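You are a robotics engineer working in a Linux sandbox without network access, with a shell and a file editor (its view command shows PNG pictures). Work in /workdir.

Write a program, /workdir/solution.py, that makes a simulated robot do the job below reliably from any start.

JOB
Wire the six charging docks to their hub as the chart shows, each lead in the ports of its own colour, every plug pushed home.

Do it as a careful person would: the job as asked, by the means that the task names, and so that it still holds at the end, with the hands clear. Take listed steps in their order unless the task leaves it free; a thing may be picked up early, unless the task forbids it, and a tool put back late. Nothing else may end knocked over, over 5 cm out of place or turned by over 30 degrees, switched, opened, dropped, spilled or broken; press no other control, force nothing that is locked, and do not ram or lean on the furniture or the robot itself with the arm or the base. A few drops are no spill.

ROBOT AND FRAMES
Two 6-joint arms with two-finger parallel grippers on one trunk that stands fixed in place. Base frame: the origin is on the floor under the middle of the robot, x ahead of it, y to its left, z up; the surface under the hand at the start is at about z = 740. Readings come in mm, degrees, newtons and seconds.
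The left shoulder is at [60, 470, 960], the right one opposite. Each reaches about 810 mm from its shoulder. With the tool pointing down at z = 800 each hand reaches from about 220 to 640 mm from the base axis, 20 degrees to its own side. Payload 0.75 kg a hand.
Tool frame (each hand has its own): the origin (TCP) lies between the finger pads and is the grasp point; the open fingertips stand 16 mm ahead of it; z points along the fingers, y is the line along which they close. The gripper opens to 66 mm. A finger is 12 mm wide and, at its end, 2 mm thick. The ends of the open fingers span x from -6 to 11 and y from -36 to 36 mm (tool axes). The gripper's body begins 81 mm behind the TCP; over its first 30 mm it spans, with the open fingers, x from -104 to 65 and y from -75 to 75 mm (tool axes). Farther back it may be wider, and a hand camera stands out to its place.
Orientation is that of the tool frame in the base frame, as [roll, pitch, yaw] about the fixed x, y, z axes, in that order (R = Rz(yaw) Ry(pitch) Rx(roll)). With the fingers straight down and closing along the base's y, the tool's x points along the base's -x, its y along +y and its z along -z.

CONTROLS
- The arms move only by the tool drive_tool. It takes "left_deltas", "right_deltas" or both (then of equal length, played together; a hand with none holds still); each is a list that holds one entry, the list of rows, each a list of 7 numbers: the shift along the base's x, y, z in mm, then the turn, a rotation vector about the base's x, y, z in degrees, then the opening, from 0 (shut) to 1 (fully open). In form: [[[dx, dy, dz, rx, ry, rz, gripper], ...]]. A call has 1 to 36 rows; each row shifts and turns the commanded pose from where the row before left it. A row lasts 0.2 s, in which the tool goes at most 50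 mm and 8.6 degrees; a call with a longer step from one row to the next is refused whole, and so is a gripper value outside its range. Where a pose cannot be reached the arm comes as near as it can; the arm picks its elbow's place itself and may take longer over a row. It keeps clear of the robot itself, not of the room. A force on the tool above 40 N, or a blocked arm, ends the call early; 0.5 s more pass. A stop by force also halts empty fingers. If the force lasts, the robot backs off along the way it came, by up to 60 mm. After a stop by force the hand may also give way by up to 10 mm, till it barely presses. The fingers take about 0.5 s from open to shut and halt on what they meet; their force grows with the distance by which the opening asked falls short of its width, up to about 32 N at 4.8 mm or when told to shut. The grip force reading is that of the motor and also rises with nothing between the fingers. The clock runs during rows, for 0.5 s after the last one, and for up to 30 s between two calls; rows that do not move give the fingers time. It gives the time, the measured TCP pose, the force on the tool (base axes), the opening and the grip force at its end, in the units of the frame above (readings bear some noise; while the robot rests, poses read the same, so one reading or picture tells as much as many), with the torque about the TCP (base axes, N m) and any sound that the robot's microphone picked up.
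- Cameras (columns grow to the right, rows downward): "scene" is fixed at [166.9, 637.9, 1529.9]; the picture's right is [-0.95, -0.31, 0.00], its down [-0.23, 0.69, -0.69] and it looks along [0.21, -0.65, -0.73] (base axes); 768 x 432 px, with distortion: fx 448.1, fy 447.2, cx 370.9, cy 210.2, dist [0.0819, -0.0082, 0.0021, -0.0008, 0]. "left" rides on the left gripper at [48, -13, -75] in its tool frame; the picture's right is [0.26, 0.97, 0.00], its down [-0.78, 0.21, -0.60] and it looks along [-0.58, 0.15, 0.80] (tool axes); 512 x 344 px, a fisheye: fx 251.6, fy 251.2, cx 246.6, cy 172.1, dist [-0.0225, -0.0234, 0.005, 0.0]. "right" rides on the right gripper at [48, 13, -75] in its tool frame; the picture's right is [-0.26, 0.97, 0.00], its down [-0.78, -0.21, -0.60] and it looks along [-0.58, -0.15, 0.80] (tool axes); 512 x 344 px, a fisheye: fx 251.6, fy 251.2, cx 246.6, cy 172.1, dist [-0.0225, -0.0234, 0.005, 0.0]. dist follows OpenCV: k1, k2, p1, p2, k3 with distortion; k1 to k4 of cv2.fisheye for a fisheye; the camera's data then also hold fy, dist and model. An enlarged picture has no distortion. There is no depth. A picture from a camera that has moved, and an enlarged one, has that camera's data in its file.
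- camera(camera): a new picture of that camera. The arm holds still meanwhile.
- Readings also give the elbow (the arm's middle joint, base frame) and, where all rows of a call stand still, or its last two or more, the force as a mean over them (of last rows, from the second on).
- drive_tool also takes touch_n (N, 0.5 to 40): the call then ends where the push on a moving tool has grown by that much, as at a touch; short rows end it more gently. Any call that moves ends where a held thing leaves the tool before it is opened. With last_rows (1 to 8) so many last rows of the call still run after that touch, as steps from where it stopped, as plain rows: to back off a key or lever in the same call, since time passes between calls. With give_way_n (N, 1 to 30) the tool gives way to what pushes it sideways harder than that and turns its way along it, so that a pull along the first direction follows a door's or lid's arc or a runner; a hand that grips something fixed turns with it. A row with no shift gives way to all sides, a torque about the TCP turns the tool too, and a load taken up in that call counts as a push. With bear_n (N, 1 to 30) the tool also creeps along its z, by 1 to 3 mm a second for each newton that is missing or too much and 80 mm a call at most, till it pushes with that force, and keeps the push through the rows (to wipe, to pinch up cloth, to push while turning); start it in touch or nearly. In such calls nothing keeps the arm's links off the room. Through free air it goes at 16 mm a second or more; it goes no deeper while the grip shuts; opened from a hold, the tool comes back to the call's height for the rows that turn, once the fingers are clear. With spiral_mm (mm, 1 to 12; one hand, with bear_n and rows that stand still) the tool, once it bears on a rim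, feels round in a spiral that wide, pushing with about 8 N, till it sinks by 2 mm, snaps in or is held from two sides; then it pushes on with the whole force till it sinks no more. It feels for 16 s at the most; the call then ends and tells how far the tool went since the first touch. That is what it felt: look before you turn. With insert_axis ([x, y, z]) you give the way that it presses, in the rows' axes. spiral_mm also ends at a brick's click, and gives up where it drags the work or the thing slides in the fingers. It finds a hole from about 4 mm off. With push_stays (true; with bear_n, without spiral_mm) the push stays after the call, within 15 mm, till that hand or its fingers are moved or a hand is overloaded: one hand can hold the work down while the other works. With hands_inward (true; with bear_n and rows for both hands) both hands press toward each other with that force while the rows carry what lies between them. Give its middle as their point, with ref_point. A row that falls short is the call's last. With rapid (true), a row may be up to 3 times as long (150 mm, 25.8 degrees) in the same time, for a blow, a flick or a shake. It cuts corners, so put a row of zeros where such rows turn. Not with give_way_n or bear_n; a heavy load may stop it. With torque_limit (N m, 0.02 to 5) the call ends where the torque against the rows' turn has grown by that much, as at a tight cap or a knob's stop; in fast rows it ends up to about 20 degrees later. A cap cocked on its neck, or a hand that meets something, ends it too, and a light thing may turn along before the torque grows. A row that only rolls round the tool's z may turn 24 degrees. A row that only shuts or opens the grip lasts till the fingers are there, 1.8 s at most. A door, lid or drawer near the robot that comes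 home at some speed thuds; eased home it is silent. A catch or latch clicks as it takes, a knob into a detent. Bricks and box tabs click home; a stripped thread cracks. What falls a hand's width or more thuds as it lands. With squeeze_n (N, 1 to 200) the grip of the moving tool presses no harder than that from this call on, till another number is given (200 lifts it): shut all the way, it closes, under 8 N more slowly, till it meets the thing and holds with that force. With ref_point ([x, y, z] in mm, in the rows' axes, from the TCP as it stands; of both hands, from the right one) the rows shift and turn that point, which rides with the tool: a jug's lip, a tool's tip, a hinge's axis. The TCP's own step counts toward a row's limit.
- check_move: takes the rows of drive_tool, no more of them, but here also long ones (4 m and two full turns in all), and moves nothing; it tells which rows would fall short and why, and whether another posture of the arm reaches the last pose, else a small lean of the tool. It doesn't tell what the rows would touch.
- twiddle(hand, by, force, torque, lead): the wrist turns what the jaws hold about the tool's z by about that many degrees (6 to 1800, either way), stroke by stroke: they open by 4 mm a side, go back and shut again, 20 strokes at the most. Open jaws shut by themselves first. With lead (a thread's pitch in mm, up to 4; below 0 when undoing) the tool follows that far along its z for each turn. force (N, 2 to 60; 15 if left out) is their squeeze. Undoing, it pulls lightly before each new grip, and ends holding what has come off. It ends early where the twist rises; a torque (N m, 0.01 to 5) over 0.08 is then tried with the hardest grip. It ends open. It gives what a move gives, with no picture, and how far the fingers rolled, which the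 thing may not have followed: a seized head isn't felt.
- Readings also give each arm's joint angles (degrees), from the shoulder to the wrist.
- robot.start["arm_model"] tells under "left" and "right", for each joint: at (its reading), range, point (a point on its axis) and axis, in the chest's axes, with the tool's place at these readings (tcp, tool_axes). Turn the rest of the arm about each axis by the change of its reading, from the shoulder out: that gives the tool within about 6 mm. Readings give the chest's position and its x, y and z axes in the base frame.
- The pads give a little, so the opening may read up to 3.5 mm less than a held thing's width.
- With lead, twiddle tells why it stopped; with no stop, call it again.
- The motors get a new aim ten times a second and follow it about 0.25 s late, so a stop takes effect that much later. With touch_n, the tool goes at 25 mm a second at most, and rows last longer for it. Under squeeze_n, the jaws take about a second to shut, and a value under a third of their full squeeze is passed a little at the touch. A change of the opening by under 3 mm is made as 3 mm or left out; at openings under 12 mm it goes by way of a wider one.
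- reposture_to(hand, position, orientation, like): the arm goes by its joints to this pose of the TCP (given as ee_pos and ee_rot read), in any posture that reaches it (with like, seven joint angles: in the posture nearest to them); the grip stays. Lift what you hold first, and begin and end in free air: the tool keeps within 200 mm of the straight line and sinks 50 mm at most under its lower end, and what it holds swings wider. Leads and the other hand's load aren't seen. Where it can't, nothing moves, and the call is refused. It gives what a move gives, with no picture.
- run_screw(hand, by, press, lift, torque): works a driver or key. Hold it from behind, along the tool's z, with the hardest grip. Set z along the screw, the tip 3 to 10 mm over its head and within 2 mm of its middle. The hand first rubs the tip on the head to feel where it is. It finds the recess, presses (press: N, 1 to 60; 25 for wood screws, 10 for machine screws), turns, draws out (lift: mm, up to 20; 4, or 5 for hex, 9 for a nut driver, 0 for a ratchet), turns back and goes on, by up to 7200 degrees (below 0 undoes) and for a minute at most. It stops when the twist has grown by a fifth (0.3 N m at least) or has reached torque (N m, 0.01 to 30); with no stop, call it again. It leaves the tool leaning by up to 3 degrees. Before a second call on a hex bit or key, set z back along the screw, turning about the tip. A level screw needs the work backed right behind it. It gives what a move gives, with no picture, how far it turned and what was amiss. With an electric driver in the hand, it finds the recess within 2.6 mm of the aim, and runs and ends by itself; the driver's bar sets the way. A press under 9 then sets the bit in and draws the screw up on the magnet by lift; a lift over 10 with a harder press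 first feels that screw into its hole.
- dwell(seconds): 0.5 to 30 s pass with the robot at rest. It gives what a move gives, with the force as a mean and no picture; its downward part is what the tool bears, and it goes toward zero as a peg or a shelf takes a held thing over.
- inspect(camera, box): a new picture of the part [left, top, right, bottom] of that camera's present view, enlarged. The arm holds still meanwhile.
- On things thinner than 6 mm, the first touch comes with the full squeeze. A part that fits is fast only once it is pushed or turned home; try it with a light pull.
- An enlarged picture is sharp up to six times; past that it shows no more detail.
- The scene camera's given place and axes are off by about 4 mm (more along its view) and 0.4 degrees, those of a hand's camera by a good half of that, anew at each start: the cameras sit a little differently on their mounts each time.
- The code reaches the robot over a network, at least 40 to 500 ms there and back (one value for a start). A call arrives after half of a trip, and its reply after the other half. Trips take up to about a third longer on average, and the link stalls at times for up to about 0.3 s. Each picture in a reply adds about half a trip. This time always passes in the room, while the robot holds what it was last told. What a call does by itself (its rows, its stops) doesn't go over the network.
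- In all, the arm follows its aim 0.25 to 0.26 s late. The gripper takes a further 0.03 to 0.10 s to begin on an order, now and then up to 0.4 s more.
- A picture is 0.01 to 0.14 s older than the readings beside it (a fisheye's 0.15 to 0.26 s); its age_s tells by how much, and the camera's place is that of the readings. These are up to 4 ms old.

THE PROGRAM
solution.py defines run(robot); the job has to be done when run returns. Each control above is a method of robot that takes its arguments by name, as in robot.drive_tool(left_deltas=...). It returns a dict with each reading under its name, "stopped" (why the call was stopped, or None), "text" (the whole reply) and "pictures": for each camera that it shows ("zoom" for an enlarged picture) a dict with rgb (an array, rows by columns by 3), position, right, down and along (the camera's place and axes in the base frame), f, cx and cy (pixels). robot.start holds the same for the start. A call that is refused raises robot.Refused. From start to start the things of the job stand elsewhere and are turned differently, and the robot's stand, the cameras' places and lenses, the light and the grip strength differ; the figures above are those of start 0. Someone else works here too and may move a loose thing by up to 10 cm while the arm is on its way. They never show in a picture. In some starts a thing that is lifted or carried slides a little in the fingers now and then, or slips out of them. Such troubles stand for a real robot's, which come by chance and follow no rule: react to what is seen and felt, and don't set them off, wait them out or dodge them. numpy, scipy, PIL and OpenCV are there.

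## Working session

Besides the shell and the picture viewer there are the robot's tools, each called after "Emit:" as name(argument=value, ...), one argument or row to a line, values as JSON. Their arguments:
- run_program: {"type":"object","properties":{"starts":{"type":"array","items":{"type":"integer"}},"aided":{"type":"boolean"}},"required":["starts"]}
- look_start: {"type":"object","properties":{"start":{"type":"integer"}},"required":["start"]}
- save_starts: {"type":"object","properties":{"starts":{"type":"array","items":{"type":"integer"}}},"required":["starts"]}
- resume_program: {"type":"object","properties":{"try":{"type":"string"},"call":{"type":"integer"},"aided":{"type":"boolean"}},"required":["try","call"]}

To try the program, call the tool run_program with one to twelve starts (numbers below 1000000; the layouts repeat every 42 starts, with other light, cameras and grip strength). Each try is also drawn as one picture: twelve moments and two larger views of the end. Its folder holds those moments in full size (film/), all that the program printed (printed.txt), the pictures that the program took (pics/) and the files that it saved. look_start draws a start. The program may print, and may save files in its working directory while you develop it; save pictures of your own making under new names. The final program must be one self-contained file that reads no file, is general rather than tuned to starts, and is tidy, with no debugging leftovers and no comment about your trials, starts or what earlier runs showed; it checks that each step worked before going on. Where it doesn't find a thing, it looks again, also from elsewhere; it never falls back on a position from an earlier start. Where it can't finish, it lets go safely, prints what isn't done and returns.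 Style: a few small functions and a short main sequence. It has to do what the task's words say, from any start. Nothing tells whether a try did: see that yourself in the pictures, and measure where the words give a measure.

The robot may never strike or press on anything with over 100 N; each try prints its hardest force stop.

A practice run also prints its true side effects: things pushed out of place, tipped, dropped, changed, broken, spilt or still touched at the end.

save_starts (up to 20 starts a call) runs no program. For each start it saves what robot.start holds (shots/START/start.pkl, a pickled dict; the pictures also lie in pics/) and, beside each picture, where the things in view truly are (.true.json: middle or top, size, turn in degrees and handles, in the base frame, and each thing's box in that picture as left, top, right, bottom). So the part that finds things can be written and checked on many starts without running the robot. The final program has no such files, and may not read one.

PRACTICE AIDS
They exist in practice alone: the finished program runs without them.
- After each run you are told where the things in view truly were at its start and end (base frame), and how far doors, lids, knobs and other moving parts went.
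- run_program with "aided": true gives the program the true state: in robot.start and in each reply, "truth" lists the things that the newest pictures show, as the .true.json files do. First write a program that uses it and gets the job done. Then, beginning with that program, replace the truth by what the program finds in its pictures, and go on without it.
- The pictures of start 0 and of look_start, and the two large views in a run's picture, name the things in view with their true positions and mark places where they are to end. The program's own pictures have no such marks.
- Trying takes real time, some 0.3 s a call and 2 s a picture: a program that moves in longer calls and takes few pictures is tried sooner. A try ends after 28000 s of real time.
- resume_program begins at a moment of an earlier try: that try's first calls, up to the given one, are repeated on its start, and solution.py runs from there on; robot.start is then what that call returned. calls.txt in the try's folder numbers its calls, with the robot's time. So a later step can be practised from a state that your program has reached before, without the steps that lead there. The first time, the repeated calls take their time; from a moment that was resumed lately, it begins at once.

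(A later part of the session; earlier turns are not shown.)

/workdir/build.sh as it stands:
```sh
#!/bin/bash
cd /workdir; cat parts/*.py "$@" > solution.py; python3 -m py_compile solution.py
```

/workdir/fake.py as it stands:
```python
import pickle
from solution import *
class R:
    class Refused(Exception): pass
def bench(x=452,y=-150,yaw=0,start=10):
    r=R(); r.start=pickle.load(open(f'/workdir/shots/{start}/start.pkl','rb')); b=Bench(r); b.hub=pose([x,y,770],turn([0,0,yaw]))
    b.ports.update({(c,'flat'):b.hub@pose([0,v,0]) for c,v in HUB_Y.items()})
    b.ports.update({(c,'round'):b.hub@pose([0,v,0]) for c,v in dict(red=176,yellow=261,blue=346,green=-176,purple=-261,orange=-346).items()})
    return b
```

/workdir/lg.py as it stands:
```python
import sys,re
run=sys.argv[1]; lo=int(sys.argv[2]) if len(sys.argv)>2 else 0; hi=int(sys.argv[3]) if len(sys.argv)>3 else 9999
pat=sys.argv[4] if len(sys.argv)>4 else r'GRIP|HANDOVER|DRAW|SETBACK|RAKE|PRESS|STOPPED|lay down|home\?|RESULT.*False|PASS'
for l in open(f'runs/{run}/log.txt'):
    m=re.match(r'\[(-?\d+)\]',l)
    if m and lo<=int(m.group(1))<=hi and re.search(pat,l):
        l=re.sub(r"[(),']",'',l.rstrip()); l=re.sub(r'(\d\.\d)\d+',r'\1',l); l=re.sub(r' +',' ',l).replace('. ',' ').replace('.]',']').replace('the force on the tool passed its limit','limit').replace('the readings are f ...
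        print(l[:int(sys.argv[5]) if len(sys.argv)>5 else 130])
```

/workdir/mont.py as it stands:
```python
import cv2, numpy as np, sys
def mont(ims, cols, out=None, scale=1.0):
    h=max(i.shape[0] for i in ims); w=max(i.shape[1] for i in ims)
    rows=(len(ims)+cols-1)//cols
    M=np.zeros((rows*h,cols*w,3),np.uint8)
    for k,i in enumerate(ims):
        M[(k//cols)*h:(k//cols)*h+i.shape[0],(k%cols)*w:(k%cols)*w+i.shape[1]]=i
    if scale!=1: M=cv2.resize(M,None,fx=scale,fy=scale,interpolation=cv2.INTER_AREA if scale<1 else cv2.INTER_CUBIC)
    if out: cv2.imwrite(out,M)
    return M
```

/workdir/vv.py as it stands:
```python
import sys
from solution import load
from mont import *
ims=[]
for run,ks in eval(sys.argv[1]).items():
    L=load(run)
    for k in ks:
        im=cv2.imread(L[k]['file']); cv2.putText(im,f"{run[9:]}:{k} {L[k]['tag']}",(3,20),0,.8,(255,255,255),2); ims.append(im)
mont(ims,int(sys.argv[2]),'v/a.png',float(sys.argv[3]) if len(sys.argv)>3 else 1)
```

```bash
cd /workdir && cp -r parts parts_038; python3 lg.py 038_start39 0 999 'HANDOVER|SETBACK|taken|STOPPED|meet|held|hover|shut' 120 | grep -A7 HANDOVER | grep -B7 SETBACK | sed 's/F \[.*\] w/w/' | head -30; python3 lg.py 037_start39 174 177 'swing|HANDOVER|STOPPED|down' 230; python3 -c "
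from fake import *
b=bench(); print(b.arms[0].limits)"
```

```text
--
[65] HANDOVER blue flat left [-10 0 0 13 0] 25
[66] hover 0.9 [ 0.2 0.5 0.4 12.8 -6.1 -0.3]
[66] shut 399.4 [ 0.5 -1.2 -1.7] w 16.0
[70] hover 0.7 [ 3.5 -0.8 1.4 20.9 3.7 2.1]
[70] shut 434.8 [0.4 1.3 2.7] w 19.1
[72] held [0.3 0.3 0.1 0.4 0.2] [ 2.2 -1.2 2.0 0.0 1.1 0.0] 19.1
[72] SETBACK it doesnt sit well in the fingers
--
--
[97] HANDOVER blue flat left [-10 0 0 13 0] 25
[98] hover 0.9 [-0.5 0.4 1.0 0.8 1.5 -0.3]
[98] shut 645.8 [ 0.9 -0.6 -2.0] w 19.5
[103] hover 0.6 [-1.0 -0.9 3.0 -8.7 1.2 0.7]
[103] shut 681.4 [ 1.8 -2.0 -0.4] w 18.1
[105] held [0.4 0.3 0.5 0.2 0.5] [-0.6 -2.2 -0.0 -0.3 6.8 -0.1 ] 18.1
[105] SETBACK it doesnt sit well in the fingers
[109] hover 0.5 [ -1.4 -0.9 1.9 -10.9 1.2 1.7]
--
[129] HANDOVER blue flat right [-10 0 0 13 0] 25
[130] hover 0.8 [-1.4 1.3 1.3 7.8 10.9 0.8]
[130] shut 894.9 [0.4 0.9 0.3] w 11.1
[131] meet 912.5 [1.1 1.0 3.1] w 29.4
[132] taken 914.3 [-0.8 -1.7 4.7] w 0.4
[132] SETBACK the other hand missed it
--
[146] hover 0.9 [-0.3 -0.1 1.7 1.0 0.8 -0.5]
--
[157] HANDOVER red flat left [-10 0 0 13 0] 25
[158] hover 0.7 [-1.5 2.1 2.7 -7.8 -0.7 -0.9]
[174] lay down [-105 0 -24] [ 0 0 89.3] True
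[174] swing right 0 [ 46.4 29.2 100.7 22.6 37.2 -59.4]
[174] swing right 0 [47.4 36.1 62.9 10.1 90.3 46.6]
[176] HANDOVER yellow flat left [-10 0 0 13 0] 25
[176] swing right 0 [ -1.9 -11.4 110.8 -0.3 90.5 -1.9]
[176] swing left 0 [ 59.6 63.6 32.3 5.6 75.6 146.2]
[177] down 1391.9 [ 0.1 -0.3 -1.2] F [ 1.8 -4.6 0.2] w 27.1
[177] STOPPED left None [left hand out of reach approached as far as the arm can: row 2 row 2: joint 2 at its end 1 is at the shoulder; short by 8.0 mm and 0.0 degrees]
[177] lay down [-105 0 -24] [ 0 0 89.3] True
[177] swing left 0 [ 59.6 60.4 38.6 5.4 72.4 147.6]
[177] swing left 0 [ -1.9 -11.4 110.8 -0.3 90.6 -1.9]
[177] swing right 0 [47.4 36.1 62.9 10.1 90.3 46.6]
[[-170. -102.    7. -167. -100. -167.]
 [ 170.   68.  173.  167.  121.  167.]]
```

```bash
cd /workdir && python3 lg.py 038_start39 157 162 'SETBACK|taken|meet|held|hover|shut|lying' 120; python3 vv.py "{'038_start39':[129,130,131,132,69,72],'038_start39 ':[]}" 6 0.42 2>/dev/null || python3 vv.py "{'038_start39':[129,130,131,132,69,72,157,158,159,160,102,105]}" 6 0.42
```

```text
[157] lying red flat [0.7 0.4 0.5 0.1 0.9 0.5] [363.5 -22.0 749.6] [93.6 -0.1 16.8]
[158] hover 0.7 [-1.5 2.1 2.7 -7.8 -0.7 -0.9]
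[158] shut 1207.3 [ 1.8 -2.8 6.2] F [ 5.8 -5.9 9.4] w 10.9
[159] meet 1227.2 [ 2.0 -1.3 2.5 ] F [-2.8 -8.1 2.9] w 29.0
[160] taken 1229.0 [0.2 2.6 5.6] F [-3.3 -3.3 5.4] w 0.0
[160] SETBACK the other hand missed it
[162] lying red flat [0.5 0.2 0.9 0.6 0.8 0.4] [357.8 24.8 743.6] [-1.5 4.5 -3.1]
```

View /workdir/v/a.png

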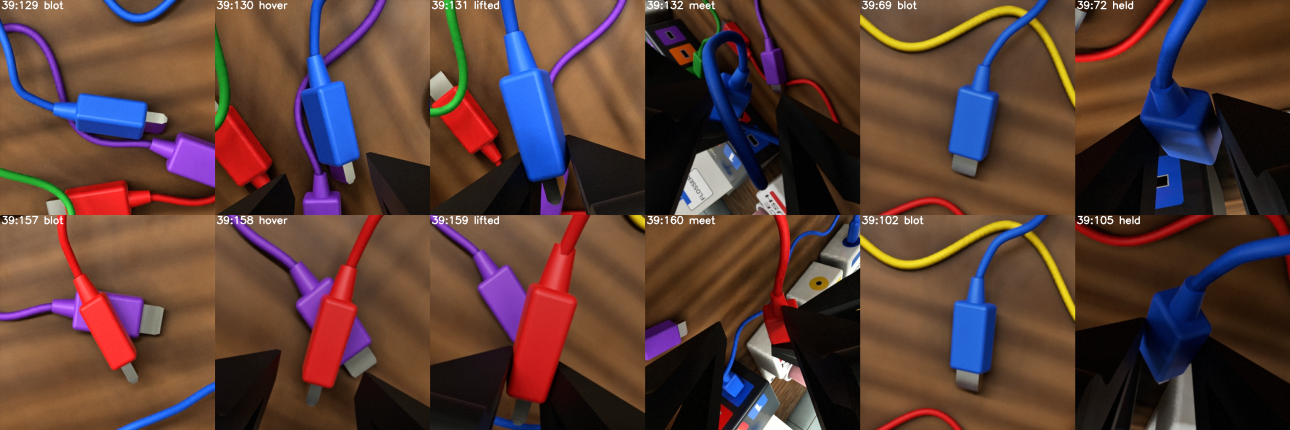

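```bash
cd /workdir && ./build.sh dbg.py
```

```text
(no output)
```

Emit:
run_program(
  starts=[43,44,46,47,49,53,54,55,57,58,59,60],
)

```text
start 43: the program ran to its end; ended at 924 s after 660 calls; force stops 0; side effects: none; picture: runs/039_start43/film.png
truly, at the start (base frame, mm): blue lead middle [312.0, 91.0, 742.0]; flat blue plug middle [315.0, -79.0, 746.0], turned -179.0 degrees; round blue plug middle [309.0, 260.0, 746.0], turned 1.0 degrees; yellow lead middle [234.0, 145.0, 742.0]; flat yellow plug middle [239.0, -25.0, 746.0], turned -178.0 degrees; round yellow plug middle [229.0, 314.0, 746.0], turned 2.0 degrees; red lead middle [428.0, -9.0, 742.0]; flat red plug middle [425.0, -179.0, 746.0], turned 179.0 degrees; round red plug middle [430.0, 160.0, 746.0], turned -1.0 degrees; green lead middle [355.0, -250.0, 742.0]; flat green plug middle [355.0, -81.0, 746.0], turned 0.0 degrees; round green plug middle [356.0, -420.0, 746.0], turned -180.0 degrees; purple lead middle [250.0, -376.0, 742.0]; flat purple plug middle [230.0, -208.0, 746.0], turned 7.0 degrees; round purple plug middle [271.0, -545.0, 746.0], turned -173.0 degrees; orange lead middle [400.0, -236.0, 742.0]
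truly, at the end (base frame, mm): blue lead middle [371.0, 122.0, 759.0]; flat blue plug middle [437.0, -10.0, 770.0], turned -90.0 degrees; round blue plug middle [437.0, 245.0, 770.0], turned -90.0 degrees; yellow lead middle [365.0, 42.0, 759.0]; flat yellow plug middle [437.0, -82.0, 770.0], turned -90.0 degrees; round yellow plug middle [438.0, 160.0, 770.0], turned -90.0 degrees; red lead middle [346.0, 16.0, 752.0]; flat red plug middle [437.0, -46.0, 769.0], turned -89.0 degrees; round red plug middle [438.0, 75.0, 770.0], turned -90.0 degrees; green lead middle [358.0, -218.0, 762.0]; flat green plug middle [437.0, -119.0, 770.0], turned -87.0 degrees; round green plug middle [438.0, -275.0, 770.0], turned -89.0 degrees; purple lead middle [357.0, -283.0, 754.0]; flat purple plug middle [437.0, -190.0, 770.0], turned -90.0 degrees; round purple plug middle [438.0, -360.0, 770.0], turned -90.0 degrees; orange lead middle [372.0, -302.0, 756.0]
{'GRIP': 12, '  from': 12, 'SETBACK': 0, 'STOPPED': 2, 'PRESS': 1, 'lay down': 0, 'RAKE': 1, 'DRAW': 1, 'HANDOVER': 0, 'REFUSED': 2, 'snap': 12}
All twelve plugs are home.

start 44: the program ran to its end; ended at 1057 s after 629 calls; force stops 0; side effects: none; picture: runs/039_start44/film.png
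truly, at the start (base frame, mm): blue lead middle [342.0, 50.0, 742.0]; flat blue plug middle [332.0, -120.0, 746.0], turned 177.0 degrees; round blue plug middle [351.0, 219.0, 746.0], turned -3.0 degrees; yellow lead middle [417.0, 159.0, 742.0]; flat yellow plug middle [459.0, -5.0, 746.0], turned -166.0 degrees; round yellow plug middle [374.0, 323.0, 746.0], turned 14.0 degrees; red lead middle [453.0, 20.0, 750.0]; flat red plug middle [456.0, -150.0, 746.0], turned -179.0 degrees; round red plug middle [450.0, 189.0, 746.0], turned 1.0 degrees; green lead middle [456.0, -431.0, 742.0]; flat green plug middle [445.0, -262.0, 746.0], turned 4.0 degrees; round green plug middle [466.0, -601.0, 746.0], turned -176.0 degrees; purple lead middle [289.0, -355.0, 742.0]; flat purple plug middle [263.0, -188.0, 746.0], turned 9.0 degrees; round purple plug middle [315.0, -523.0, 746.0], turned -171.0 degrees; orange lead middle [389.0, -389.0, 742.0]
truly, at the end (base frame, mm): blue lead middle [419.0, 67.0, 760.0]; flat blue plug middle [487.0, -60.0, 770.0], turned -90.0 degrees; round blue plug middle [488.0, 195.0, 770.0], turned -90.0 degrees; yellow lead middle [435.0, -14.0, 759.0]; flat yellow plug middle [488.0, -132.0, 770.0], turned -90.0 degrees; round yellow plug middle [488.0, 110.0, 770.0], turned -90.0 degrees; red lead middle [403.0, -52.0, 761.0]; flat red plug middle [487.0, -96.0, 770.0], turned -90.0 degrees; round red plug middle [488.0, 25.0, 770.0], turned -90.0 degrees; green lead middle [400.0, -252.0, 752.0]; flat green plug middle [487.0, -168.0, 770.0], turned -90.0 degrees; round green plug middle [488.0, -325.0, 770.0], turned -90.0 degrees; purple lead middle [401.0, -326.0, 757.0]; flat purple plug middle [487.0, -240.0, 770.0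], turned -90.0 degrees; round purple plug middle [488.0, -410.0, 770.0], turned -90.0 degrees; orange lead middle [434.0, -355.0, 763.0]
{'GRIP': 13, '  from': 12, 'SETBACK': 0, 'STOPPED': 0, 'PRESS': 0, 'lay down': 1, 'RAKE': 0, 'DRAW': 0, 'HANDOVER': 0, 'REFUSED': 0, 'snap': 12}
All twelve plugs are home.

start 46: the program ran to its end; ended at 808 s after 596 calls; force stops 0; side effects: none; picture: runs/039_start46/film.png
truly, at the start (base frame, mm): blue lead middle [372.0, 286.0, 742.0]; flat blue plug middle [375.0, 116.0, 746.0], turned -179.0 degrees; round blue plug middle [368.0, 455.0, 746.0], turned 1.0 degrees; yellow lead middle [281.0, 147.0, 742.0]; flat yellow plug middle [262.0, -22.0, 746.0], turned 174.0 degrees; round yellow plug middle [300.0, 315.0, 746.0], turned -6.0 degrees; red lead middle [431.0, 219.0, 742.0]; flat red plug middle [451.0, 50.0, 746.0], turned -173.0 degrees; round red plug middle [411.0, 387.0, 746.0], turned 7.0 degrees; green lead middle [428.0, -235.0, 742.0]; flat green plug middle [425.0, -66.0, 746.0], turned 1.0 degrees; round green plug middle [431.0, -405.0, 746.0], turned -179.0 degrees; purple lead middle [326.0, -323.0, 742.0]; flat purple plug middle [316.0, -153.0, 746.0], turned 8.0 degrees; round purple plug middle [363.0, -489.0, 746.0], turned -172.0 degrees; orange lead middle [358.0, -195.0, 742.0]
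truly, at the end (base frame, mm): blue lead middle [420.0, 222.0, 759.0]; flat blue plug middle [487.0, 90.0, 770.0], turned -91.0 degrees; round blue plug middle [488.0, 345.0, 770.0], turned -90.0 degrees; yellow lead middle [415.0, 142.0, 759.0]; flat yellow plug middle [487.0, 18.0, 770.0], turned -91.0 degrees; round yellow plug middle [488.0, 260.0, 770.0], turned -90.0 degrees; red lead middle [397.0, 124.0, 752.0]; flat red plug middle [487.0, 54.0, 770.0], turned -89.0 degrees; round red plug middle [488.0, 175.0, 770.0], turned -90.0 degrees; green lead middle [399.0, -101.0, 753.0]; flat green plug middle [487.0, -18.0, 770.0], turned -90.0 degrees; purple lead middle [400.0, -181.0, 756.0]; flat purple plug middle [487.0, -90.0, 770.0], turned -90.0 degrees; orange lead middle [433.0, -206.0, 763.0]; flat orange plug middle [487.0, -55.0, 770.0], turned -88.0 degrees; cordless flosser middle [595.0, 345.0, 839.0], turned -90.0 degrees
{'GRIP': 12, '  from': 13, 'SETBACK': 0, 'STOPPED': 0, 'PRESS': 0, 'lay down': 0, 'RAKE': 0, 'DRAW': 0, 'HANDOVER': 0, 'REFUSED': 0, 'snap': 12}
All twelve plugs are home.

start 47: the program ran to its end; ended at 907 s after 589 calls; force stops 0; side effects: none; picture: runs/039_start47/film.png
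truly, at the start (base frame, mm): blue lead middle [321.0, 191.0, 742.0]; flat blue plug middle [334.0, 22.0, 746.0], turned -176.0 degrees; round blue plug middle [309.0, 360.0, 746.0], turned 4.0 degrees; yellow lead middle [352.0, 92.0, 744.0]; flat yellow plug middle [325.0, -74.0, 746.0], turned 165.0 degrees; round yellow plug middle [414.0, 253.0, 746.0], turned -15.0 degrees; red lead middle [388.0, 167.0, 742.0]; flat red plug middle [397.0, -2.0, 746.0], turned 177.0 degrees; round red plug middle [412.0, 337.0, 746.0], turned -3.0 degrees; green lead middle [396.0, -314.0, 742.0]; flat green plug middle [381.0, -145.0, 746.0], turned 5.0 degrees; round green plug middle [411.0, -483.0, 746.0], turned -175.0 degrees; purple lead middle [325.0, -388.0, 744.0]; flat purple plug middle [261.0, -230.0, 746.0], turned 25.0 degrees; round purple plug middle [377.0, -551.0, 746.0], turned -164.0 degrees; orange lead middle [313.0, -337.0, 743.0]
truly, at the end (base frame, mm): blue lead middle [362.0, 124.0, 756.0]; flat blue plug middle [437.0, -9.0, 770.0], turned -92.0 degrees; round blue plug middle [438.0, 245.0, 770.0], turned -89.0 degrees; yellow lead middle [363.0, 40.0, 757.0]; flat yellow plug middle [437.0, -82.0, 770.0], turned -91.0 degrees; round yellow plug middle [438.0, 160.0, 770.0], turned -90.0 degrees; red lead middle [362.0, 49.0, 754.0]; flat red plug middle [437.0, -46.0, 770.0], turned -90.0 degrees; round red plug middle [438.0, 75.0, 770.0], turned -90.0 degrees; green lead middle [349.0, -202.0, 752.0]; flat green plug middle [437.0, -118.0, 770.0], turned -90.0 degrees; round green plug middle [438.0, -275.0, 770.0], turned -90.0 degrees; purple lead middle [351.0, -278.0, 755.0]; flat purple plug middle [437.0, -190.0, 770.0], turned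 -90.0 degrees; round purple plug middle [438.0, -360.0, 770.0], turned -90.0 degrees; orange lead middle [386.0, -306.0, 759.0]
{'GRIP': 13, '  from': 12, 'SETBACK': 1, 'STOPPED': 0, 'PRESS': 0, 'lay down': 0, 'RAKE': 0, 'DRAW': 0, 'HANDOVER': 0, 'REFUSED': 0, 'snap': 12}
All twelve plugs are home.

start 49: the program ran to its end; ended at 795 s after 601 calls; force stops 0; side effects: none; picture: runs/039_start49/film.png
truly, at the start (base frame, mm): blue lead middle [374.0, 178.0, 742.0]; flat blue plug middle [362.0, 9.0, 746.0], turned 176.0 degrees; round blue plug middle [386.0, 347.0, 746.0], turned -4.0 degrees; yellow lead middle [305.0, 197.0, 742.0]; flat yellow plug middle [316.0, 27.0, 746.0], turned -176.0 degrees; round yellow plug middle [293.0, 365.0, 746.0], turned 4.0 degrees; red lead middle [436.0, 167.0, 742.0]; flat red plug middle [435.0, -3.0, 746.0], turned 180.0 degrees; round red plug middle [437.0, 336.0, 746.0], turned 0.0 degrees; green lead middle [489.0, -378.0, 746.0]; flat green plug middle [463.0, -203.0, 746.0], turned 22.0 degrees; round green plug middle [588.0, -518.0, 746.0], turned -158.0 degrees; purple lead middle [320.0, -316.0, 742.0]; flat purple plug middle [316.0, -147.0, 746.0], turned 2.0 degrees; round purple plug middle [325.0, -486.0, 746.0], turned -178.0 degrees; orange lead middle [460.0, -267.0, 744.0]
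truly, at the end (base frame, mm): blue lead middle [420.0, 171.0, 759.0]; flat blue plug middle [487.0, 40.0, 770.0], turned -90.0 degrees; round blue plug middle [488.0, 295.0, 770.0], turned -90.0 degrees; yellow lead middle [415.0, 92.0, 759.0]; round yellow plug middle [488.0, 210.0, 770.0], turned -90.0 degrees; red lead middle [397.0, 75.0, 752.0]; round red plug middle [488.0, 125.0, 770.0], turned -90.0 degrees; green lead middle [387.0, -165.0, 754.0]; purple lead middle [400.0, -226.0, 760.0]; round purple plug middle [488.0, -310.0, 770.0], turned -90.0 degrees; orange lead middle [426.0, -258.0, 757.0]; round orange plug middle [488.0, -395.0, 770.0], turned -90.0 degrees; lighted hand mirror middle [595.0, -395.0, 822.0], turned -90.0 degrees; lint remover middle [595.0, -310.0, 813.0], turned -90.0 degrees; cordless flosser middle [595.0, 295.0, 839.0], turned -90.0 degrees; sonic toothbrush middle [595.0, 210.0, 842.0], turned -90.0 degrees
{'GRIP': 12, '  from': 12, 'SETBACK': 0, 'STOPPED': 1, 'PRESS': 1, 'lay down': 0, 'RAKE': 0, 'DRAW': 0, 'HANDOVER': 0, 'REFUSED': 0, 'snap': 12}
All twelve plugs are home.

start 53: the program ran to its end; ended at 785 s after 586 calls; force stops 0; side effects: none; picture: runs/039_start53/film.png
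truly, at the start (base frame, mm): blue lead middle [423.0, 309.0, 744.0]; flat blue plug middle [358.0, 154.0, 746.0], turned 150.0 degrees; round blue plug middle [472.0, 470.0, 746.0], turned -16.0 degrees; yellow lead middle [298.0, 209.0, 742.0]; flat yellow plug middle [267.0, 42.0, 746.0], turned 170.0 degrees; round yellow plug middle [329.0, 376.0, 746.0], turned -10.0 degrees; red lead middle [421.0, 234.0, 742.0]; flat red plug middle [455.0, 68.0, 746.0], turned -168.0 degrees; round red plug middle [386.0, 398.0, 746.0], turned 11.0 degrees; green lead middle [440.0, -229.0, 742.0]; flat green plug middle [405.0, -64.0, 746.0], turned 12.0 degrees; round green plug middle [476.0, -396.0, 746.0], turned -168.0 degrees; purple lead middle [317.0, -305.0, 742.0]; flat purple plug middle [296.0, -137.0, 746.0], turned 7.0 degrees; round purple plug middle [338.0, -474.0, 746.0], turned -173.0 degrees; orange lead middle [353.0, -123.0, 742.0]
truly, at the end (base frame, mm): blue lead middle [447.0, 224.0, 753.0]; flat blue plug middle [487.0, 90.0, 769.0], turned -91.0 degrees; round blue plug middle [488.0, 345.0, 770.0], turned -90.0 degrees; yellow lead middle [417.0, 142.0, 756.0]; flat yellow plug middle [487.0, 18.0, 770.0], turned -90.0 degrees; round yellow plug middle [488.0, 260.0, 770.0], turned -90.0 degrees; red lead middle [438.0, 128.0, 751.0]; flat red plug middle [487.0, 54.0, 770.0], turned -90.0 degrees; round red plug middle [488.0, 175.0, 770.0], turned -90.0 degrees; green lead middle [399.0, -102.0, 753.0]; flat green plug middle [487.0, -18.0, 770.0], turned -90.0 degrees; round green plug middle [488.0, -175.0, 770.0], turned -90.0 degrees; purple lead middle [401.0, -177.0, 756.0]; flat purple plug middle [487.0, -90.0, 770.0], turned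 -90.0 degrees; round purple plug middle [488.0, -260.0, 770.0], turned -90.0 degrees; orange lead middle [433.0, -205.0, 763.0]
{'GRIP': 12, '  from': 12, 'SETBACK': 0, 'STOPPED': 0, 'PRESS': 0, 'lay down': 0, 'RAKE': 0, 'DRAW': 0, 'HANDOVER': 0, 'REFUSED': 0, 'snap': 12}
All twelve plugs are home.

start 54: the program ran to its end; ended at 1003 s after 679 calls; force stops 0; side effects: none; picture: runs/039_start54/film.png
truly, at the start (base frame, mm): blue lead middle [331.0, 155.0, 742.0]; flat blue plug middle [330.0, -15.0, 746.0], turned 180.0 degrees; round blue plug middle [331.0, 324.0, 746.0], turned 0.0 degrees; yellow lead middle [333.0, 255.0, 743.0]; flat yellow plug middle [403.0, 100.0, 746.0], turned -163.0 degrees; round yellow plug middle [300.0, 425.0, 746.0], turned 17.0 degrees; red lead middle [392.0, 159.0, 742.0]; flat red plug middle [367.0, -9.0, 746.0], turned 172.0 degrees; round red plug middle [416.0, 326.0, 746.0], turned -8.0 degrees; green lead middle [387.0, -324.0, 742.0]; flat green plug middle [374.0, -155.0, 746.0], turned 5.0 degrees; round green plug middle [400.0, -493.0, 746.0], turned -175.0 degrees; purple lead middle [248.0, -290.0, 742.0]; flat purple plug middle [239.0, -121.0, 746.0], turned 3.0 degrees; round purple plug middle [256.0, -460.0, 746.0], turned -177.0 degrees; orange lead middle [296.0, -249.0, 742.0]
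truly, at the end (base frame, mm): blue lead middle [370.0, 171.0, 761.0]; flat blue plug middle [437.0, 40.0, 770.0], turned -91.0 degrees; round blue plug middle [438.0, 295.0, 770.0], turned -90.0 degrees; yellow lead middle [357.0, 92.0, 754.0]; flat yellow plug middle [437.0, -32.0, 769.0], turned -90.0 degrees; round yellow plug middle [438.0, 210.0, 770.0], turned -90.0 degrees; red lead middle [345.0, 75.0, 753.0]; flat red plug middle [437.0, 4.0, 770.0], turned -89.0 degrees; round red plug middle [438.0, 125.0, 770.0], turned -90.0 degrees; green lead middle [350.0, -152.0, 753.0]; flat green plug middle [437.0, -68.0, 770.0], turned -90.0 degrees; round green plug middle [438.0, -225.0, 770.0], turned -90.0 degrees; purple lead middle [351.0, -226.0, 757.0]; flat purple plug middle [437.0, -140.0, 770.0], turned -90.0 degrees; round purple plug middle [438.0, -310.0, 770.0], turned -90.0 degrees; orange lead middle [383.0, -255.0, 763.0]
{'GRIP': 12, '  from': 13, 'SETBACK': 0, 'STOPPED': 0, 'PRESS': 1, 'lay down': 0, 'RAKE': 0, 'DRAW': 1, 'HANDOVER': 0, 'REFUSED': 0, 'snap': 12}
All twelve plugs are home.

start 55: the program ran to its end; ended at 923 s after 616 calls; force stops 0; side effects: none; picture: runs/039_start55/film.png
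truly, at the start (base frame, mm): blue lead middle [360.0, 149.0, 742.0]; flat blue plug middle [374.0, -20.0, 746.0], turned -175.0 degrees; round blue plug middle [346.0, 318.0, 746.0], turned 5.0 degrees; yellow lead middle [290.0, 182.0, 742.0]; flat yellow plug middle [290.0, 12.0, 746.0], turned -180.0 degrees; round yellow plug middle [290.0, 351.0, 746.0], turned 0.0 degrees; red lead middle [447.0, 82.0, 742.0]; flat red plug middle [422.0, -86.0, 746.0], turned 172.0 degrees; round red plug middle [472.0, 250.0, 746.0], turned -8.0 degrees; green lead middle [469.0, -301.0, 742.0]; flat green plug middle [476.0, -130.0, 746.0], turned -4.0 degrees; round green plug middle [453.0, -469.0, 746.0], turned 176.0 degrees; purple lead middle [281.0, -329.0, 742.0]; flat purple plug middle [295.0, -160.0, 746.0], turned -5.0 degrees; round purple plug middle [268.0, -499.0, 746.0], turned 175.0 degrees; orange lead middle [429.0, -381.0, 742.0]
truly, at the end (base frame, mm): blue lead middle [420.0, 122.0, 759.0]; flat blue plug middle [487.0, -10.0, 770.0], turned -90.0 degrees; round blue plug middle [488.0, 245.0, 770.0], turned -90.0 degrees; yellow lead middle [415.0, 42.0, 759.0]; flat yellow plug middle [487.0, -82.0, 770.0], turned -91.0 degrees; round yellow plug middle [488.0, 160.0, 770.0], turned -90.0 degrees; red lead middle [397.0, 24.0, 752.0]; flat red plug middle [487.0, -46.0, 770.0], turned -89.0 degrees; round red plug middle [488.0, 75.0, 770.0], turned -90.0 degrees; green lead middle [397.0, -218.0, 752.0]; flat green plug middle [487.0, -118.0, 770.0], turned -90.0 degrees; round green plug middle [488.0, -275.0, 770.0], turned -90.0 degrees; purple lead middle [401.0, -276.0, 756.0]; flat purple plug middle [487.0, -190.0, 770.0], turned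 -90.0 degrees; round purple plug middle [488.0, -360.0, 770.0], turned -90.0 degrees; orange lead middle [436.0, -306.0, 758.0]
{'GRIP': 12, '  from': 13, 'SETBACK': 0, 'STOPPED': 0, 'PRESS': 0, 'lay down': 0, 'RAKE': 0, 'DRAW': 0, 'HANDOVER': 0, 'REFUSED': 0, 'snap': 12}
All twelve plugs are home.

start 57: the program ran to its end; ended at 918 s after 612 calls; force stops 0; side effects: none; picture: runs/039_start57/film.png
truly, at the start (base frame, mm): blue lead middle [300.0, 141.0, 743.0]; flat blue plug middle [317.0, -28.0, 746.0], turned -177.0 degrees; round blue plug middle [292.0, 310.0, 746.0], turned -1.0 degrees; yellow lead middle [299.0, 140.0, 742.0]; flat yellow plug middle [267.0, -27.0, 746.0], turned 172.0 degrees; round yellow plug middle [335.0, 306.0, 746.0], turned -6.0 degrees; red lead middle [400.0, 177.0, 742.0]; flat red plug middle [395.0, 7.0, 746.0], turned 179.0 degrees; round red plug middle [404.0, 346.0, 746.0], turned -1.0 degrees; green lead middle [369.0, -360.0, 742.0]; flat green plug middle [390.0, -193.0, 746.0], turned -7.0 degrees; round green plug middle [348.0, -529.0, 746.0], turned 173.0 degrees; purple lead middle [212.0, -274.0, 742.0]; flat purple plug middle [212.0, -105.0, 746.0], turned 0.0 degrees; round purple plug middle [213.0, -444.0, 746.0], turned -180.0 degrees; orange lead middle [313.0, -271.0, 742.0]
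truly, at the end (base frame, mm): blue lead middle [370.0, 122.0, 760.0]; flat blue plug middle [437.0, -10.0, 770.0], turned -90.0 degrees; round blue plug middle [438.0, 245.0, 770.0], turned -90.0 degrees; yellow lead middle [365.0, 42.0, 760.0]; flat yellow plug middle [438.0, -82.0, 770.0], turned -90.0 degrees; round yellow plug middle [438.0, 160.0, 770.0], turned -90.0 degrees; red lead middle [347.0, 25.0, 752.0]; flat red plug middle [437.0, -46.0, 770.0], turned -90.0 degrees; round red plug middle [438.0, 75.0, 770.0], turned -90.0 degrees; green lead middle [349.0, -201.0, 753.0]; flat green plug middle [438.0, -118.0, 770.0], turned -90.0 degrees; round green plug middle [438.0, -275.0, 770.0], turned -90.0 degrees; purple lead middle [351.0, -275.0, 756.0]; flat purple plug middle [438.0, -190.0, 770.0], turned -90.0 degrees; round purple plug middle [438.0, -360.0, 770.0], turned -90.0 degrees; orange lead middle [385.0, -305.0, 764.0]
{'GRIP': 12, '  from': 13, 'SETBACK': 0, 'STOPPED': 0, 'PRESS': 0, 'lay down': 0, 'RAKE': 2, 'DRAW': 0, 'HANDOVER': 0, 'REFUSED': 0, 'snap': 12}
All twelve plugs are home.

start 58: the program ran to its end; ended at 828 s after 609 calls; force stops 0; side effects: none; picture: runs/039_start58/film.png
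truly, at the start (base frame, mm): blue lead middle [427.0, 198.0, 745.0]; flat blue plug middle [460.0, 32.0, 746.0], turned -173.0 degrees; round blue plug middle [420.0, 368.0, 746.0], turned 7.0 degrees; yellow lead middle [304.0, 140.0, 742.0]; flat yellow plug middle [274.0, -27.0, 746.0], turned 170.0 degrees; round yellow plug middle [334.0, 307.0, 746.0], turned -10.0 degrees; red lead middle [431.0, 62.0, 742.0]; flat red plug middle [467.0, -104.0, 746.0], turned -172.0 degrees; round red plug middle [422.0, 232.0, 746.0], turned 8.0 degrees; green lead middle [403.0, -251.0, 742.0]; flat green plug middle [404.0, -82.0, 746.0], turned 0.0 degrees; round green plug middle [402.0, -421.0, 746.0], turned 180.0 degrees; purple lead middle [319.0, -234.0, 743.0]; flat purple plug middle [358.0, -70.0, 746.0], turned -14.0 degrees; round purple plug middle [276.0, -399.0, 746.0], turned 165.0 degrees; orange lead middle [337.0, -291.0, 743.0]
truly, at the end (base frame, mm): blue lead middle [421.0, 122.0, 754.0]; flat blue plug middle [487.0, -10.0, 770.0], turned -90.0 degrees; round blue plug middle [488.0, 245.0, 770.0], turned -90.0 degrees; yellow lead middle [409.0, 41.0, 758.0]; flat yellow plug middle [487.0, -82.0, 769.0], turned -91.0 degrees; round yellow plug middle [488.0, 160.0, 770.0], turned -90.0 degrees; red lead middle [398.0, 34.0, 756.0]; flat red plug middle [487.0, -46.0, 770.0], turned -90.0 degrees; round red plug middle [487.0, 75.0, 771.0], turned -90.0 degrees; green lead middle [400.0, -201.0, 752.0]; flat green plug middle [487.0, -118.0, 770.0], turned -90.0 degrees; round green plug middle [488.0, -275.0, 770.0], turned -90.0 degrees; purple lead middle [408.0, -276.0, 757.0]; flat purple plug middle [487.0, -190.0, 770.0], turned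 -90.0 degrees; round purple plug middle [488.0, -360.0, 770.0], turned -90.0 degrees; orange lead middle [423.0, -302.0, 761.0]
{'GRIP': 12, '  from': 12, 'SETBACK': 0, 'STOPPED': 0, 'PRESS': 1, 'lay down': 0, 'RAKE': 0, 'DRAW': 0, 'HANDOVER': 0, 'REFUSED': 0, 'snap': 12}
All twelve plugs are home.

start 59: the program ran to its end; ended at 963 s after 740 calls; force stops 0; side effects: none; picture: runs/039_start59/film.png
truly, at the start (base frame, mm): blue lead middle [509.0, 178.0, 742.0]; flat blue plug middle [504.0, 9.0, 746.0], turned 178.0 degrees; round blue plug middle [513.0, 348.0, 746.0], turned -2.0 degrees; yellow lead middle [338.0, 164.0, 742.0]; flat yellow plug middle [321.0, -5.0, 746.0], turned 174.0 degrees; round yellow plug middle [354.0, 332.0, 746.0], turned -6.0 degrees; red lead middle [489.0, 247.0, 742.0]; flat red plug middle [462.0, 65.0, 746.0], turned 162.0 degrees; round red plug middle [567.0, 387.0, 746.0], turned -18.0 degrees; green lead middle [532.0, -350.0, 742.0]; flat green plug middle [511.0, -181.0, 746.0], turned 15.0 degrees; round green plug middle [598.0, -509.0, 746.0], turned -165.0 degrees; purple lead middle [337.0, -254.0, 742.0]; flat purple plug middle [363.0, -87.0, 746.0], turned -9.0 degrees; round purple plug middle [311.0, -422.0, 746.0], turned 171.0 degrees; orange lead middle [468.0, -267.0, 744.0]
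truly, at the end (base frame, mm): blue lead middle [459.0, 172.0, 758.0]; round blue plug middle [537.0, 295.0, 770.0], turned -89.0 degrees; yellow lead middle [465.0, 93.0, 757.0]; round yellow plug middle [538.0, 210.0, 770.0], turned -90.0 degrees; red lead middle [452.0, 98.0, 752.0]; round red plug middle [538.0, 125.0, 770.0], turned -90.0 degrees; green lead middle [448.0, -165.0, 753.0]; round green plug middle [538.0, -225.0, 770.0], turned -90.0 degrees; purple lead middle [451.0, -224.0, 758.0]; round purple plug middle [538.0, -310.0, 770.0], turned -90.0 degrees; orange lead middle [484.0, -255.0, 760.0]; round orange plug middle [538.0, -394.0, 770.0], turned -91.0 degrees; lighted hand mirror middle [645.0, -395.0, 822.0], turned -90.0 degrees; lint remover middle [646.0, -310.0, 813.0], turned -90.0 degrees; cordless flosser middle [645.0, 295.0, 839.0], turned -90.0 degrees
{'GRIP': 13, '  from': 12, 'SETBACK': 0, 'STOPPED': 0, 'PRESS': 1, 'lay down': 1, 'RAKE': 0, 'DRAW': 2, 'HANDOVER': 0, 'REFUSED': 0, 'snap': 12}
All twelve plugs are home.

start 60: the program ran to its end; ended at 1069 s after 615 calls; force stops 0; side effects: none; picture: runs/039_start60/film.png
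truly, at the start (base frame, mm): blue lead middle [210.0, -39.0, 742.0]; flat blue plug middle [207.0, -208.0, 746.0], turned 179.0 degrees; round blue plug middle [213.0, 131.0, 746.0], turned -1.0 degrees; yellow lead middle [253.0, 122.0, 742.0]; flat yellow plug middle [260.0, -47.0, 746.0], turned -178.0 degrees; round yellow plug middle [246.0, 292.0, 746.0], turned 2.0 degrees; red lead middle [344.0, 52.0, 742.0]; flat red plug middle [327.0, -117.0, 746.0], turned 174.0 degrees; round red plug middle [360.0, 221.0, 746.0], turned -6.0 degrees; green lead middle [358.0, -323.0, 742.0]; flat green plug middle [370.0, -154.0, 746.0], turned -4.0 degrees; round green plug middle [345.0, -493.0, 746.0], turned 176.0 degrees; purple lead middle [382.0, -461.0, 742.0]; flat purple plug middle [415.0, -295.0, 746.0], turned -11.0 degrees; round purple plug middle [349.0, -628.0, 746.0], turned 169.0 degrees; orange lead middle [227.0, -301.0, 742.0]
truly, at the end (base frame, mm): blue lead middle [370.0, 71.0, 761.0]; flat blue plug middle [437.0, -60.0, 770.0], turned -91.0 degrees; round blue plug middle [438.0, 195.0, 771.0], turned -90.0 degrees; yellow lead middle [366.0, -8.0, 759.0]; flat yellow plug middle [437.0, -132.0, 770.0], turned -91.0 degrees; round yellow plug middle [438.0, 110.0, 770.0], turned -90.0 degrees; red lead middle [346.0, -27.0, 753.0]; flat red plug middle [437.0, -96.0, 770.0], turned -89.0 degrees; round red plug middle [438.0, 25.0, 770.0], turned -90.0 degrees; green lead middle [349.0, -251.0, 753.0]; flat green plug middle [437.0, -168.0, 770.0], turned -90.0 degrees; round green plug middle [438.0, -325.0, 770.0], turned -90.0 degrees; purple lead middle [353.0, -330.0, 752.0]; flat purple plug middle [437.0, -240.0, 770.0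], turned -90.0 degrees; round purple plug middle [437.0, -410.0, 770.0], turned -89.0 degrees; orange lead middle [380.0, -356.0, 765.0]
{'GRIP': 12, '  from': 12, 'SETBACK': 0, 'STOPPED': 0, 'PRESS': 0, 'lay down': 0, 'RAKE': 5, 'DRAW': 0, 'HANDOVER': 0, 'REFUSED': 0, 'snap': 12}
All twelve plugs are home.
```

```bash
cd /workdir && cat build.sh && wc -l parts/*.py && cat parts/10_arm.py
```

```text
#!/bin/bash
cd /workdir; cat parts/*.py "$@" > solution.py; python3 -m py_compile solution.py
  217 parts/10_arm.py
  152 parts/20_sight.py
   40 parts/30_shapes.py
  102 parts/35_plan.py
  235 parts/40_find.py
  661 parts/50_work.py
 1407 total
from contextlib import contextmanager, suppress
from itertools import islice, product
from typing import NamedTuple

import cv2
import numpy as np
from scipy.optimize import least_squares
from scipy.spatial.transform import Rotation

# ---------------------------------------------------------------- poses


def pose(position=(0, 0, 0), rotation=np.eye(3)):
    T = np.eye(4)
    T[:3, :3], T[:3, 3] = rotation, position
    return T


def turn(degrees):
    return Rotation.from_rotvec(degrees, degrees=True).as_matrix()


def euler(axes, degrees):
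    return Rotation.from_euler(axes, degrees, degrees=True).as_matrix()


def turn_of(R):
    return Rotation.from_matrix(R[:3, :3]).as_rotvec(degrees=True)


def carry(T, points):
    return np.asarray(points, float) @ T[:3, :3].T + T[:3, 3]


def shifted(T, shift):
    return pose(T[:3, 3] + shift, T[:3, :3])


def step_between(A, B):
    """Shift and turn, in base axes, that lead from pose A to pose B."""
    return np.r_[B[:3, 3] - A[:3, 3], turn_of(B[:3, :3] @ A[:3, :3].T)]


def stepped(T, step):
    return pose(T[:3, 3] + step[:3], turn(step[3:]) @ T[:3, :3])


inv, norm = np.linalg.inv, np.linalg.norm

# ---------------------------------------------------------------- arms

JOINTS = [0, 1, 3, 4, 5, 6]
PLAY = np.array([0.08, 1.1, 0.38, 0.01, 0.05, 0.01])    # degrees by which friction makes a joint trail
JITTER = np.array([0.05, 0.07, 0.1, 0.2, 0.12, 0.22])   # degrees by which like moves differ
FLEX = np.array([0.45, 0.15, 0.145, 0.95, 0.26, 1.0])   # degrees by which a joint gives per N m
SPARE = np.array([5, 2, 5, 8, 5, 8])                    # degrees kept from the joints' ends
FLANGE = turn([0, 90, 0])
MAX_OPENING = 66.0


class Setback(Exception):
    """A step didn't work out."""


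class Lost(Setback):
    """A thing can't be found or reached."""


class Arm:
    """One arm, driven with allowance for the friction, sag and reading errors of its joints."""

    def __init__(self, robot, side):
        self.robot, self.side, self.reading = robot, side, robot.start
        self.sign = 1 if side == "left" else -1
        model, chest = robot.start["arm_model"][side], np.round(robot.start["chest position"])
        points = np.array([*model["point"], model["tcp"]])[[1, 3, 5, 7]] + chest
        self.shoulder, self.links = points[0], norm(np.diff(points, axis=0), axis=1)
        self.limits = np.array(model["range"])[JOINTS].T + [SPARE, -SPARE]
        home = pose(points[3], turn(turn_of(np.array(model["tool_axes"]).T)))
        self.senses, self.zero = np.array([-self.sign, 1, 1, -self.sign, 1, -self.sign]), 0
        self.zero = np.array(model["at"])[JOINTS] - self.postures(home)[0]
        self.aim, self.opening = self.read_tool(), MAX_OPENING
        self.sag, self.play = np.zeros(6), PLAY.copy()
        self.doubt = np.array([np.diag([1, (0.2 * p) ** 2]) for p in PLAY])
        self.lens = View(robot.start["pictures"][side])
        self.read_mount = inv(home) @ self.lens.pose
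        self.error, self.mount = np.zeros(6), self.read_mount
        self.pad_sides, self.pad_depths, self.heard_snap = [], [], False

    def get(self, name):
        return np.array(self.reading[f"{self.side}_{name}"])

    def read_tool(self):
        return pose(self.get("ee_pos"), euler("xyz", self.get("ee_rot")))

    def joints(self):
        return self.solve(self.read_tool(), self.get("joint angles")[JOINTS]) + self.error

    def tool(self):
        return self.forward(self.joints())

    def forward(self, q):
        a = (q - self.zero) * self.senses
        upper, lower = euler("ZY", [a[0], a[1] - 90]), euler("ZY", [a[0], a[1] + a[2] - 90])
        flange = lower @ euler("XYX", a[3:])
        return pose(self.shoulder + self.links @ [upper[:, 0], lower[:, 0], flange[:, 0]], flange @ FLANGE)

    def postures(self, T):
        """The joint angles, with the wrist bent either way, that put the tool at T."""
        (x, y, z), (a, b, _) = carry(T, [0, 0, -self.links[2]]) - self.shoulder, self.links
        bend = np.arccos(np.clip((x * x + y * y + z * z - a * a - b * b) / (2 * a * b), -1, 1))
        lift = np.arctan2(np.hypot(x, y), z) - np.arctan2(b * np.sin(bend), a + b * np.cos(bend))
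        arm = np.degrees([np.arctan2(y, x), lift, bend])
        wrist = euler("ZY", [arm[0], arm[1] + arm[2] - 90]).T @ T[:3, :3] @ FLANGE.T
        a = np.r_[arm, Rotation.from_matrix(wrist).as_euler("XYX", degrees=True)]
        return (np.array([a, a * [1, 1, 1, 1, -1, 1] + [0, 0, 0, 180, 0, 180]]) * self.senses + self.zero + 180) % 360 - 180

    def solve(self, T, near):
        return near + min((self.postures(T) - near + 180) % 360 - 180, key=norm)

    def command(self, q, way=0):
        """The pose to ask for so that joints that turn this way come to rest at q."""
        return self.forward(q - self.error + self.sag + way * self.play)

    def strain(self, q, point, force):
        """How far the joints give at q when a point that rides with the tool pushes with this force."""
        local = carry(inv(self.forward(q)), point)
        return FLEX * np.degrees([(carry(self.forward(q + d), local) - point) @ force for d in np.eye(6) / 1000])

    def went_through(self, reading):
        """Take in a reply; after a stop, the commanded pose is wherever the arm has got to."""
        self.reading = reading
        self.heard_snap |= "snap" in reading["text"]
        if reading["stopped"] or "out of reach" in reading["text"]:
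            log("STOPPED", self.side, reading["stopped"], notes(reading))  # DBG
            self.aim = self.command(self.joints())
            self.doubt[:, 0, 0] += 1
            return False
        return True

    def send(self, aims):
        """Drive the commanded pose through these poses; False if the robot stopped short."""
        rows = []
        for aim in aims:
            step = step_between(self.aim, aim)
            n = int(max(norm(step[:3]) / 49, norm(step[3:]) / 8.4)) + 1
            rows += [[*(step / n), self.opening / MAX_OPENING]] * n
            self.aim = aim
        return all(self.went_through(self.robot.drive_tool(**{self.side + "_deltas": [rows[i:i + 36]]}))
                   for i in range(0, len(rows), 36))

    def learn(self, miss, way, travel):
        """Kalman update of each joint's sag and play from how far a move fell short."""
        for j, P in enumerate(self.doubt):
            P += np.diag([(0.02 * travel) ** 2 + 0.02 ** 2, (0.002 * travel * PLAY[j]) ** 2])
            if way[j]:
                h = np.array([1, way[j]])
                gain = P @ h / (h @ P @ h + JITTER[j] ** 2)
                self.sag[j] += gain[0] * miss[j]
                self.play[j] = np.clip(self.play[j] + gain[1] * miss[j], 0.4 * PLAY[j], 1.8 * PLAY[j])
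                P -= np.outer(gain, h @ P)

    def move(self, *goals, speed=15.0, free=True):
        """Go in straight lines through the goals (speed in mm a row), in free air unless told otherwise."""
        start = q = self.joints()
        here, aims = self.tool(), []
        for goal in goals:
            step = step_between(here, goal)
            n = int(max(norm(step[:3]) / speed, norm(step[3:]) / 6)) + 1
            for k in range(1, n + 1):
                last, q = q, self.solve(stepped(here, step * k / n), q)
                way = np.sign(q - last) * (abs(q - last) * n > 0.6 * JITTER)
                aims.append(self.command(q, way))
            here = goal
        if not self.send(aims + aims[-1:] * 3 + [self.command(q, way * [1, 0.2, 0.4, 1, 1, 1])]):
            raise Setback(f"the {self.side} arm stopped short")
        if free:
            self.learn(q - self.joints(), way, abs(q - start).max())

    def swing(self, q):
        """Go by the joints to this posture and come to rest there."""
        start = self.joints()
        way = np.sign(q - start)
        aim, like = self.command(q, way), np.insert(q - self.error, 2, 0)
        angles = Rotation.from_matrix(aim[:3, :3]).as_euler("xyz", degrees=True)
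        try:
            reading = self.robot.reposture_to(hand=self.side, position=aim[:3, 3].tolist(),
                                              orientation=angles.tolist(), like=like.tolist())
            self.aim = aim
            went = self.went_through(reading) and self.went_through(self.robot.dwell(seconds=0.6))
        except self.robot.Refused:
            log("REFUSED", start, q)  # DBG
            steps = np.linspace(start, q, int(abs(q - start).max() / 4) + 2)[1:]
            went = self.send([self.command(p, way) for p in steps] + [aim] * 3)
        if not went or abs(q - self.joints()).max() > 20:
            raise Setback(f"the {self.side} arm stopped short")
        self.learn(q - self.joints(), way * (abs(q - start) > 3), abs(q - start).max())

    def grip(self, opening):
        self.opening = opening
        self.send([self.aim] * 4)

    def look(self, point=None, span=0):
        """A picture from this hand; with a point, enlarged to about span mm round it."""
        if point is None:
            view = View(self.robot.camera(camera=self.side)["pictures"][self.side])
        else:
            point = carry(inv(self.tool() @ self.mount), point)
            size = np.array(self.lens.rgb.shape[1::-1])
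            half = np.clip(span / 2 * self.lens.focus[0] / norm(point), 30, size[1] / 2)
            middle = np.clip(self.lens.pixels(point), half, size - half)
            box = [int(c) for c in (*(middle - half), *(middle + half))]
            view = View(self.robot.inspect(camera=self.side, box=box)["pictures"]["zoom"])
        view.joints = self.solve(view.pose @ inv(self.read_mount), self.joints())
        view.pose = self.forward(view.joints + self.error) @ self.mount
        keep(self, view)  # DBG
        return view
```

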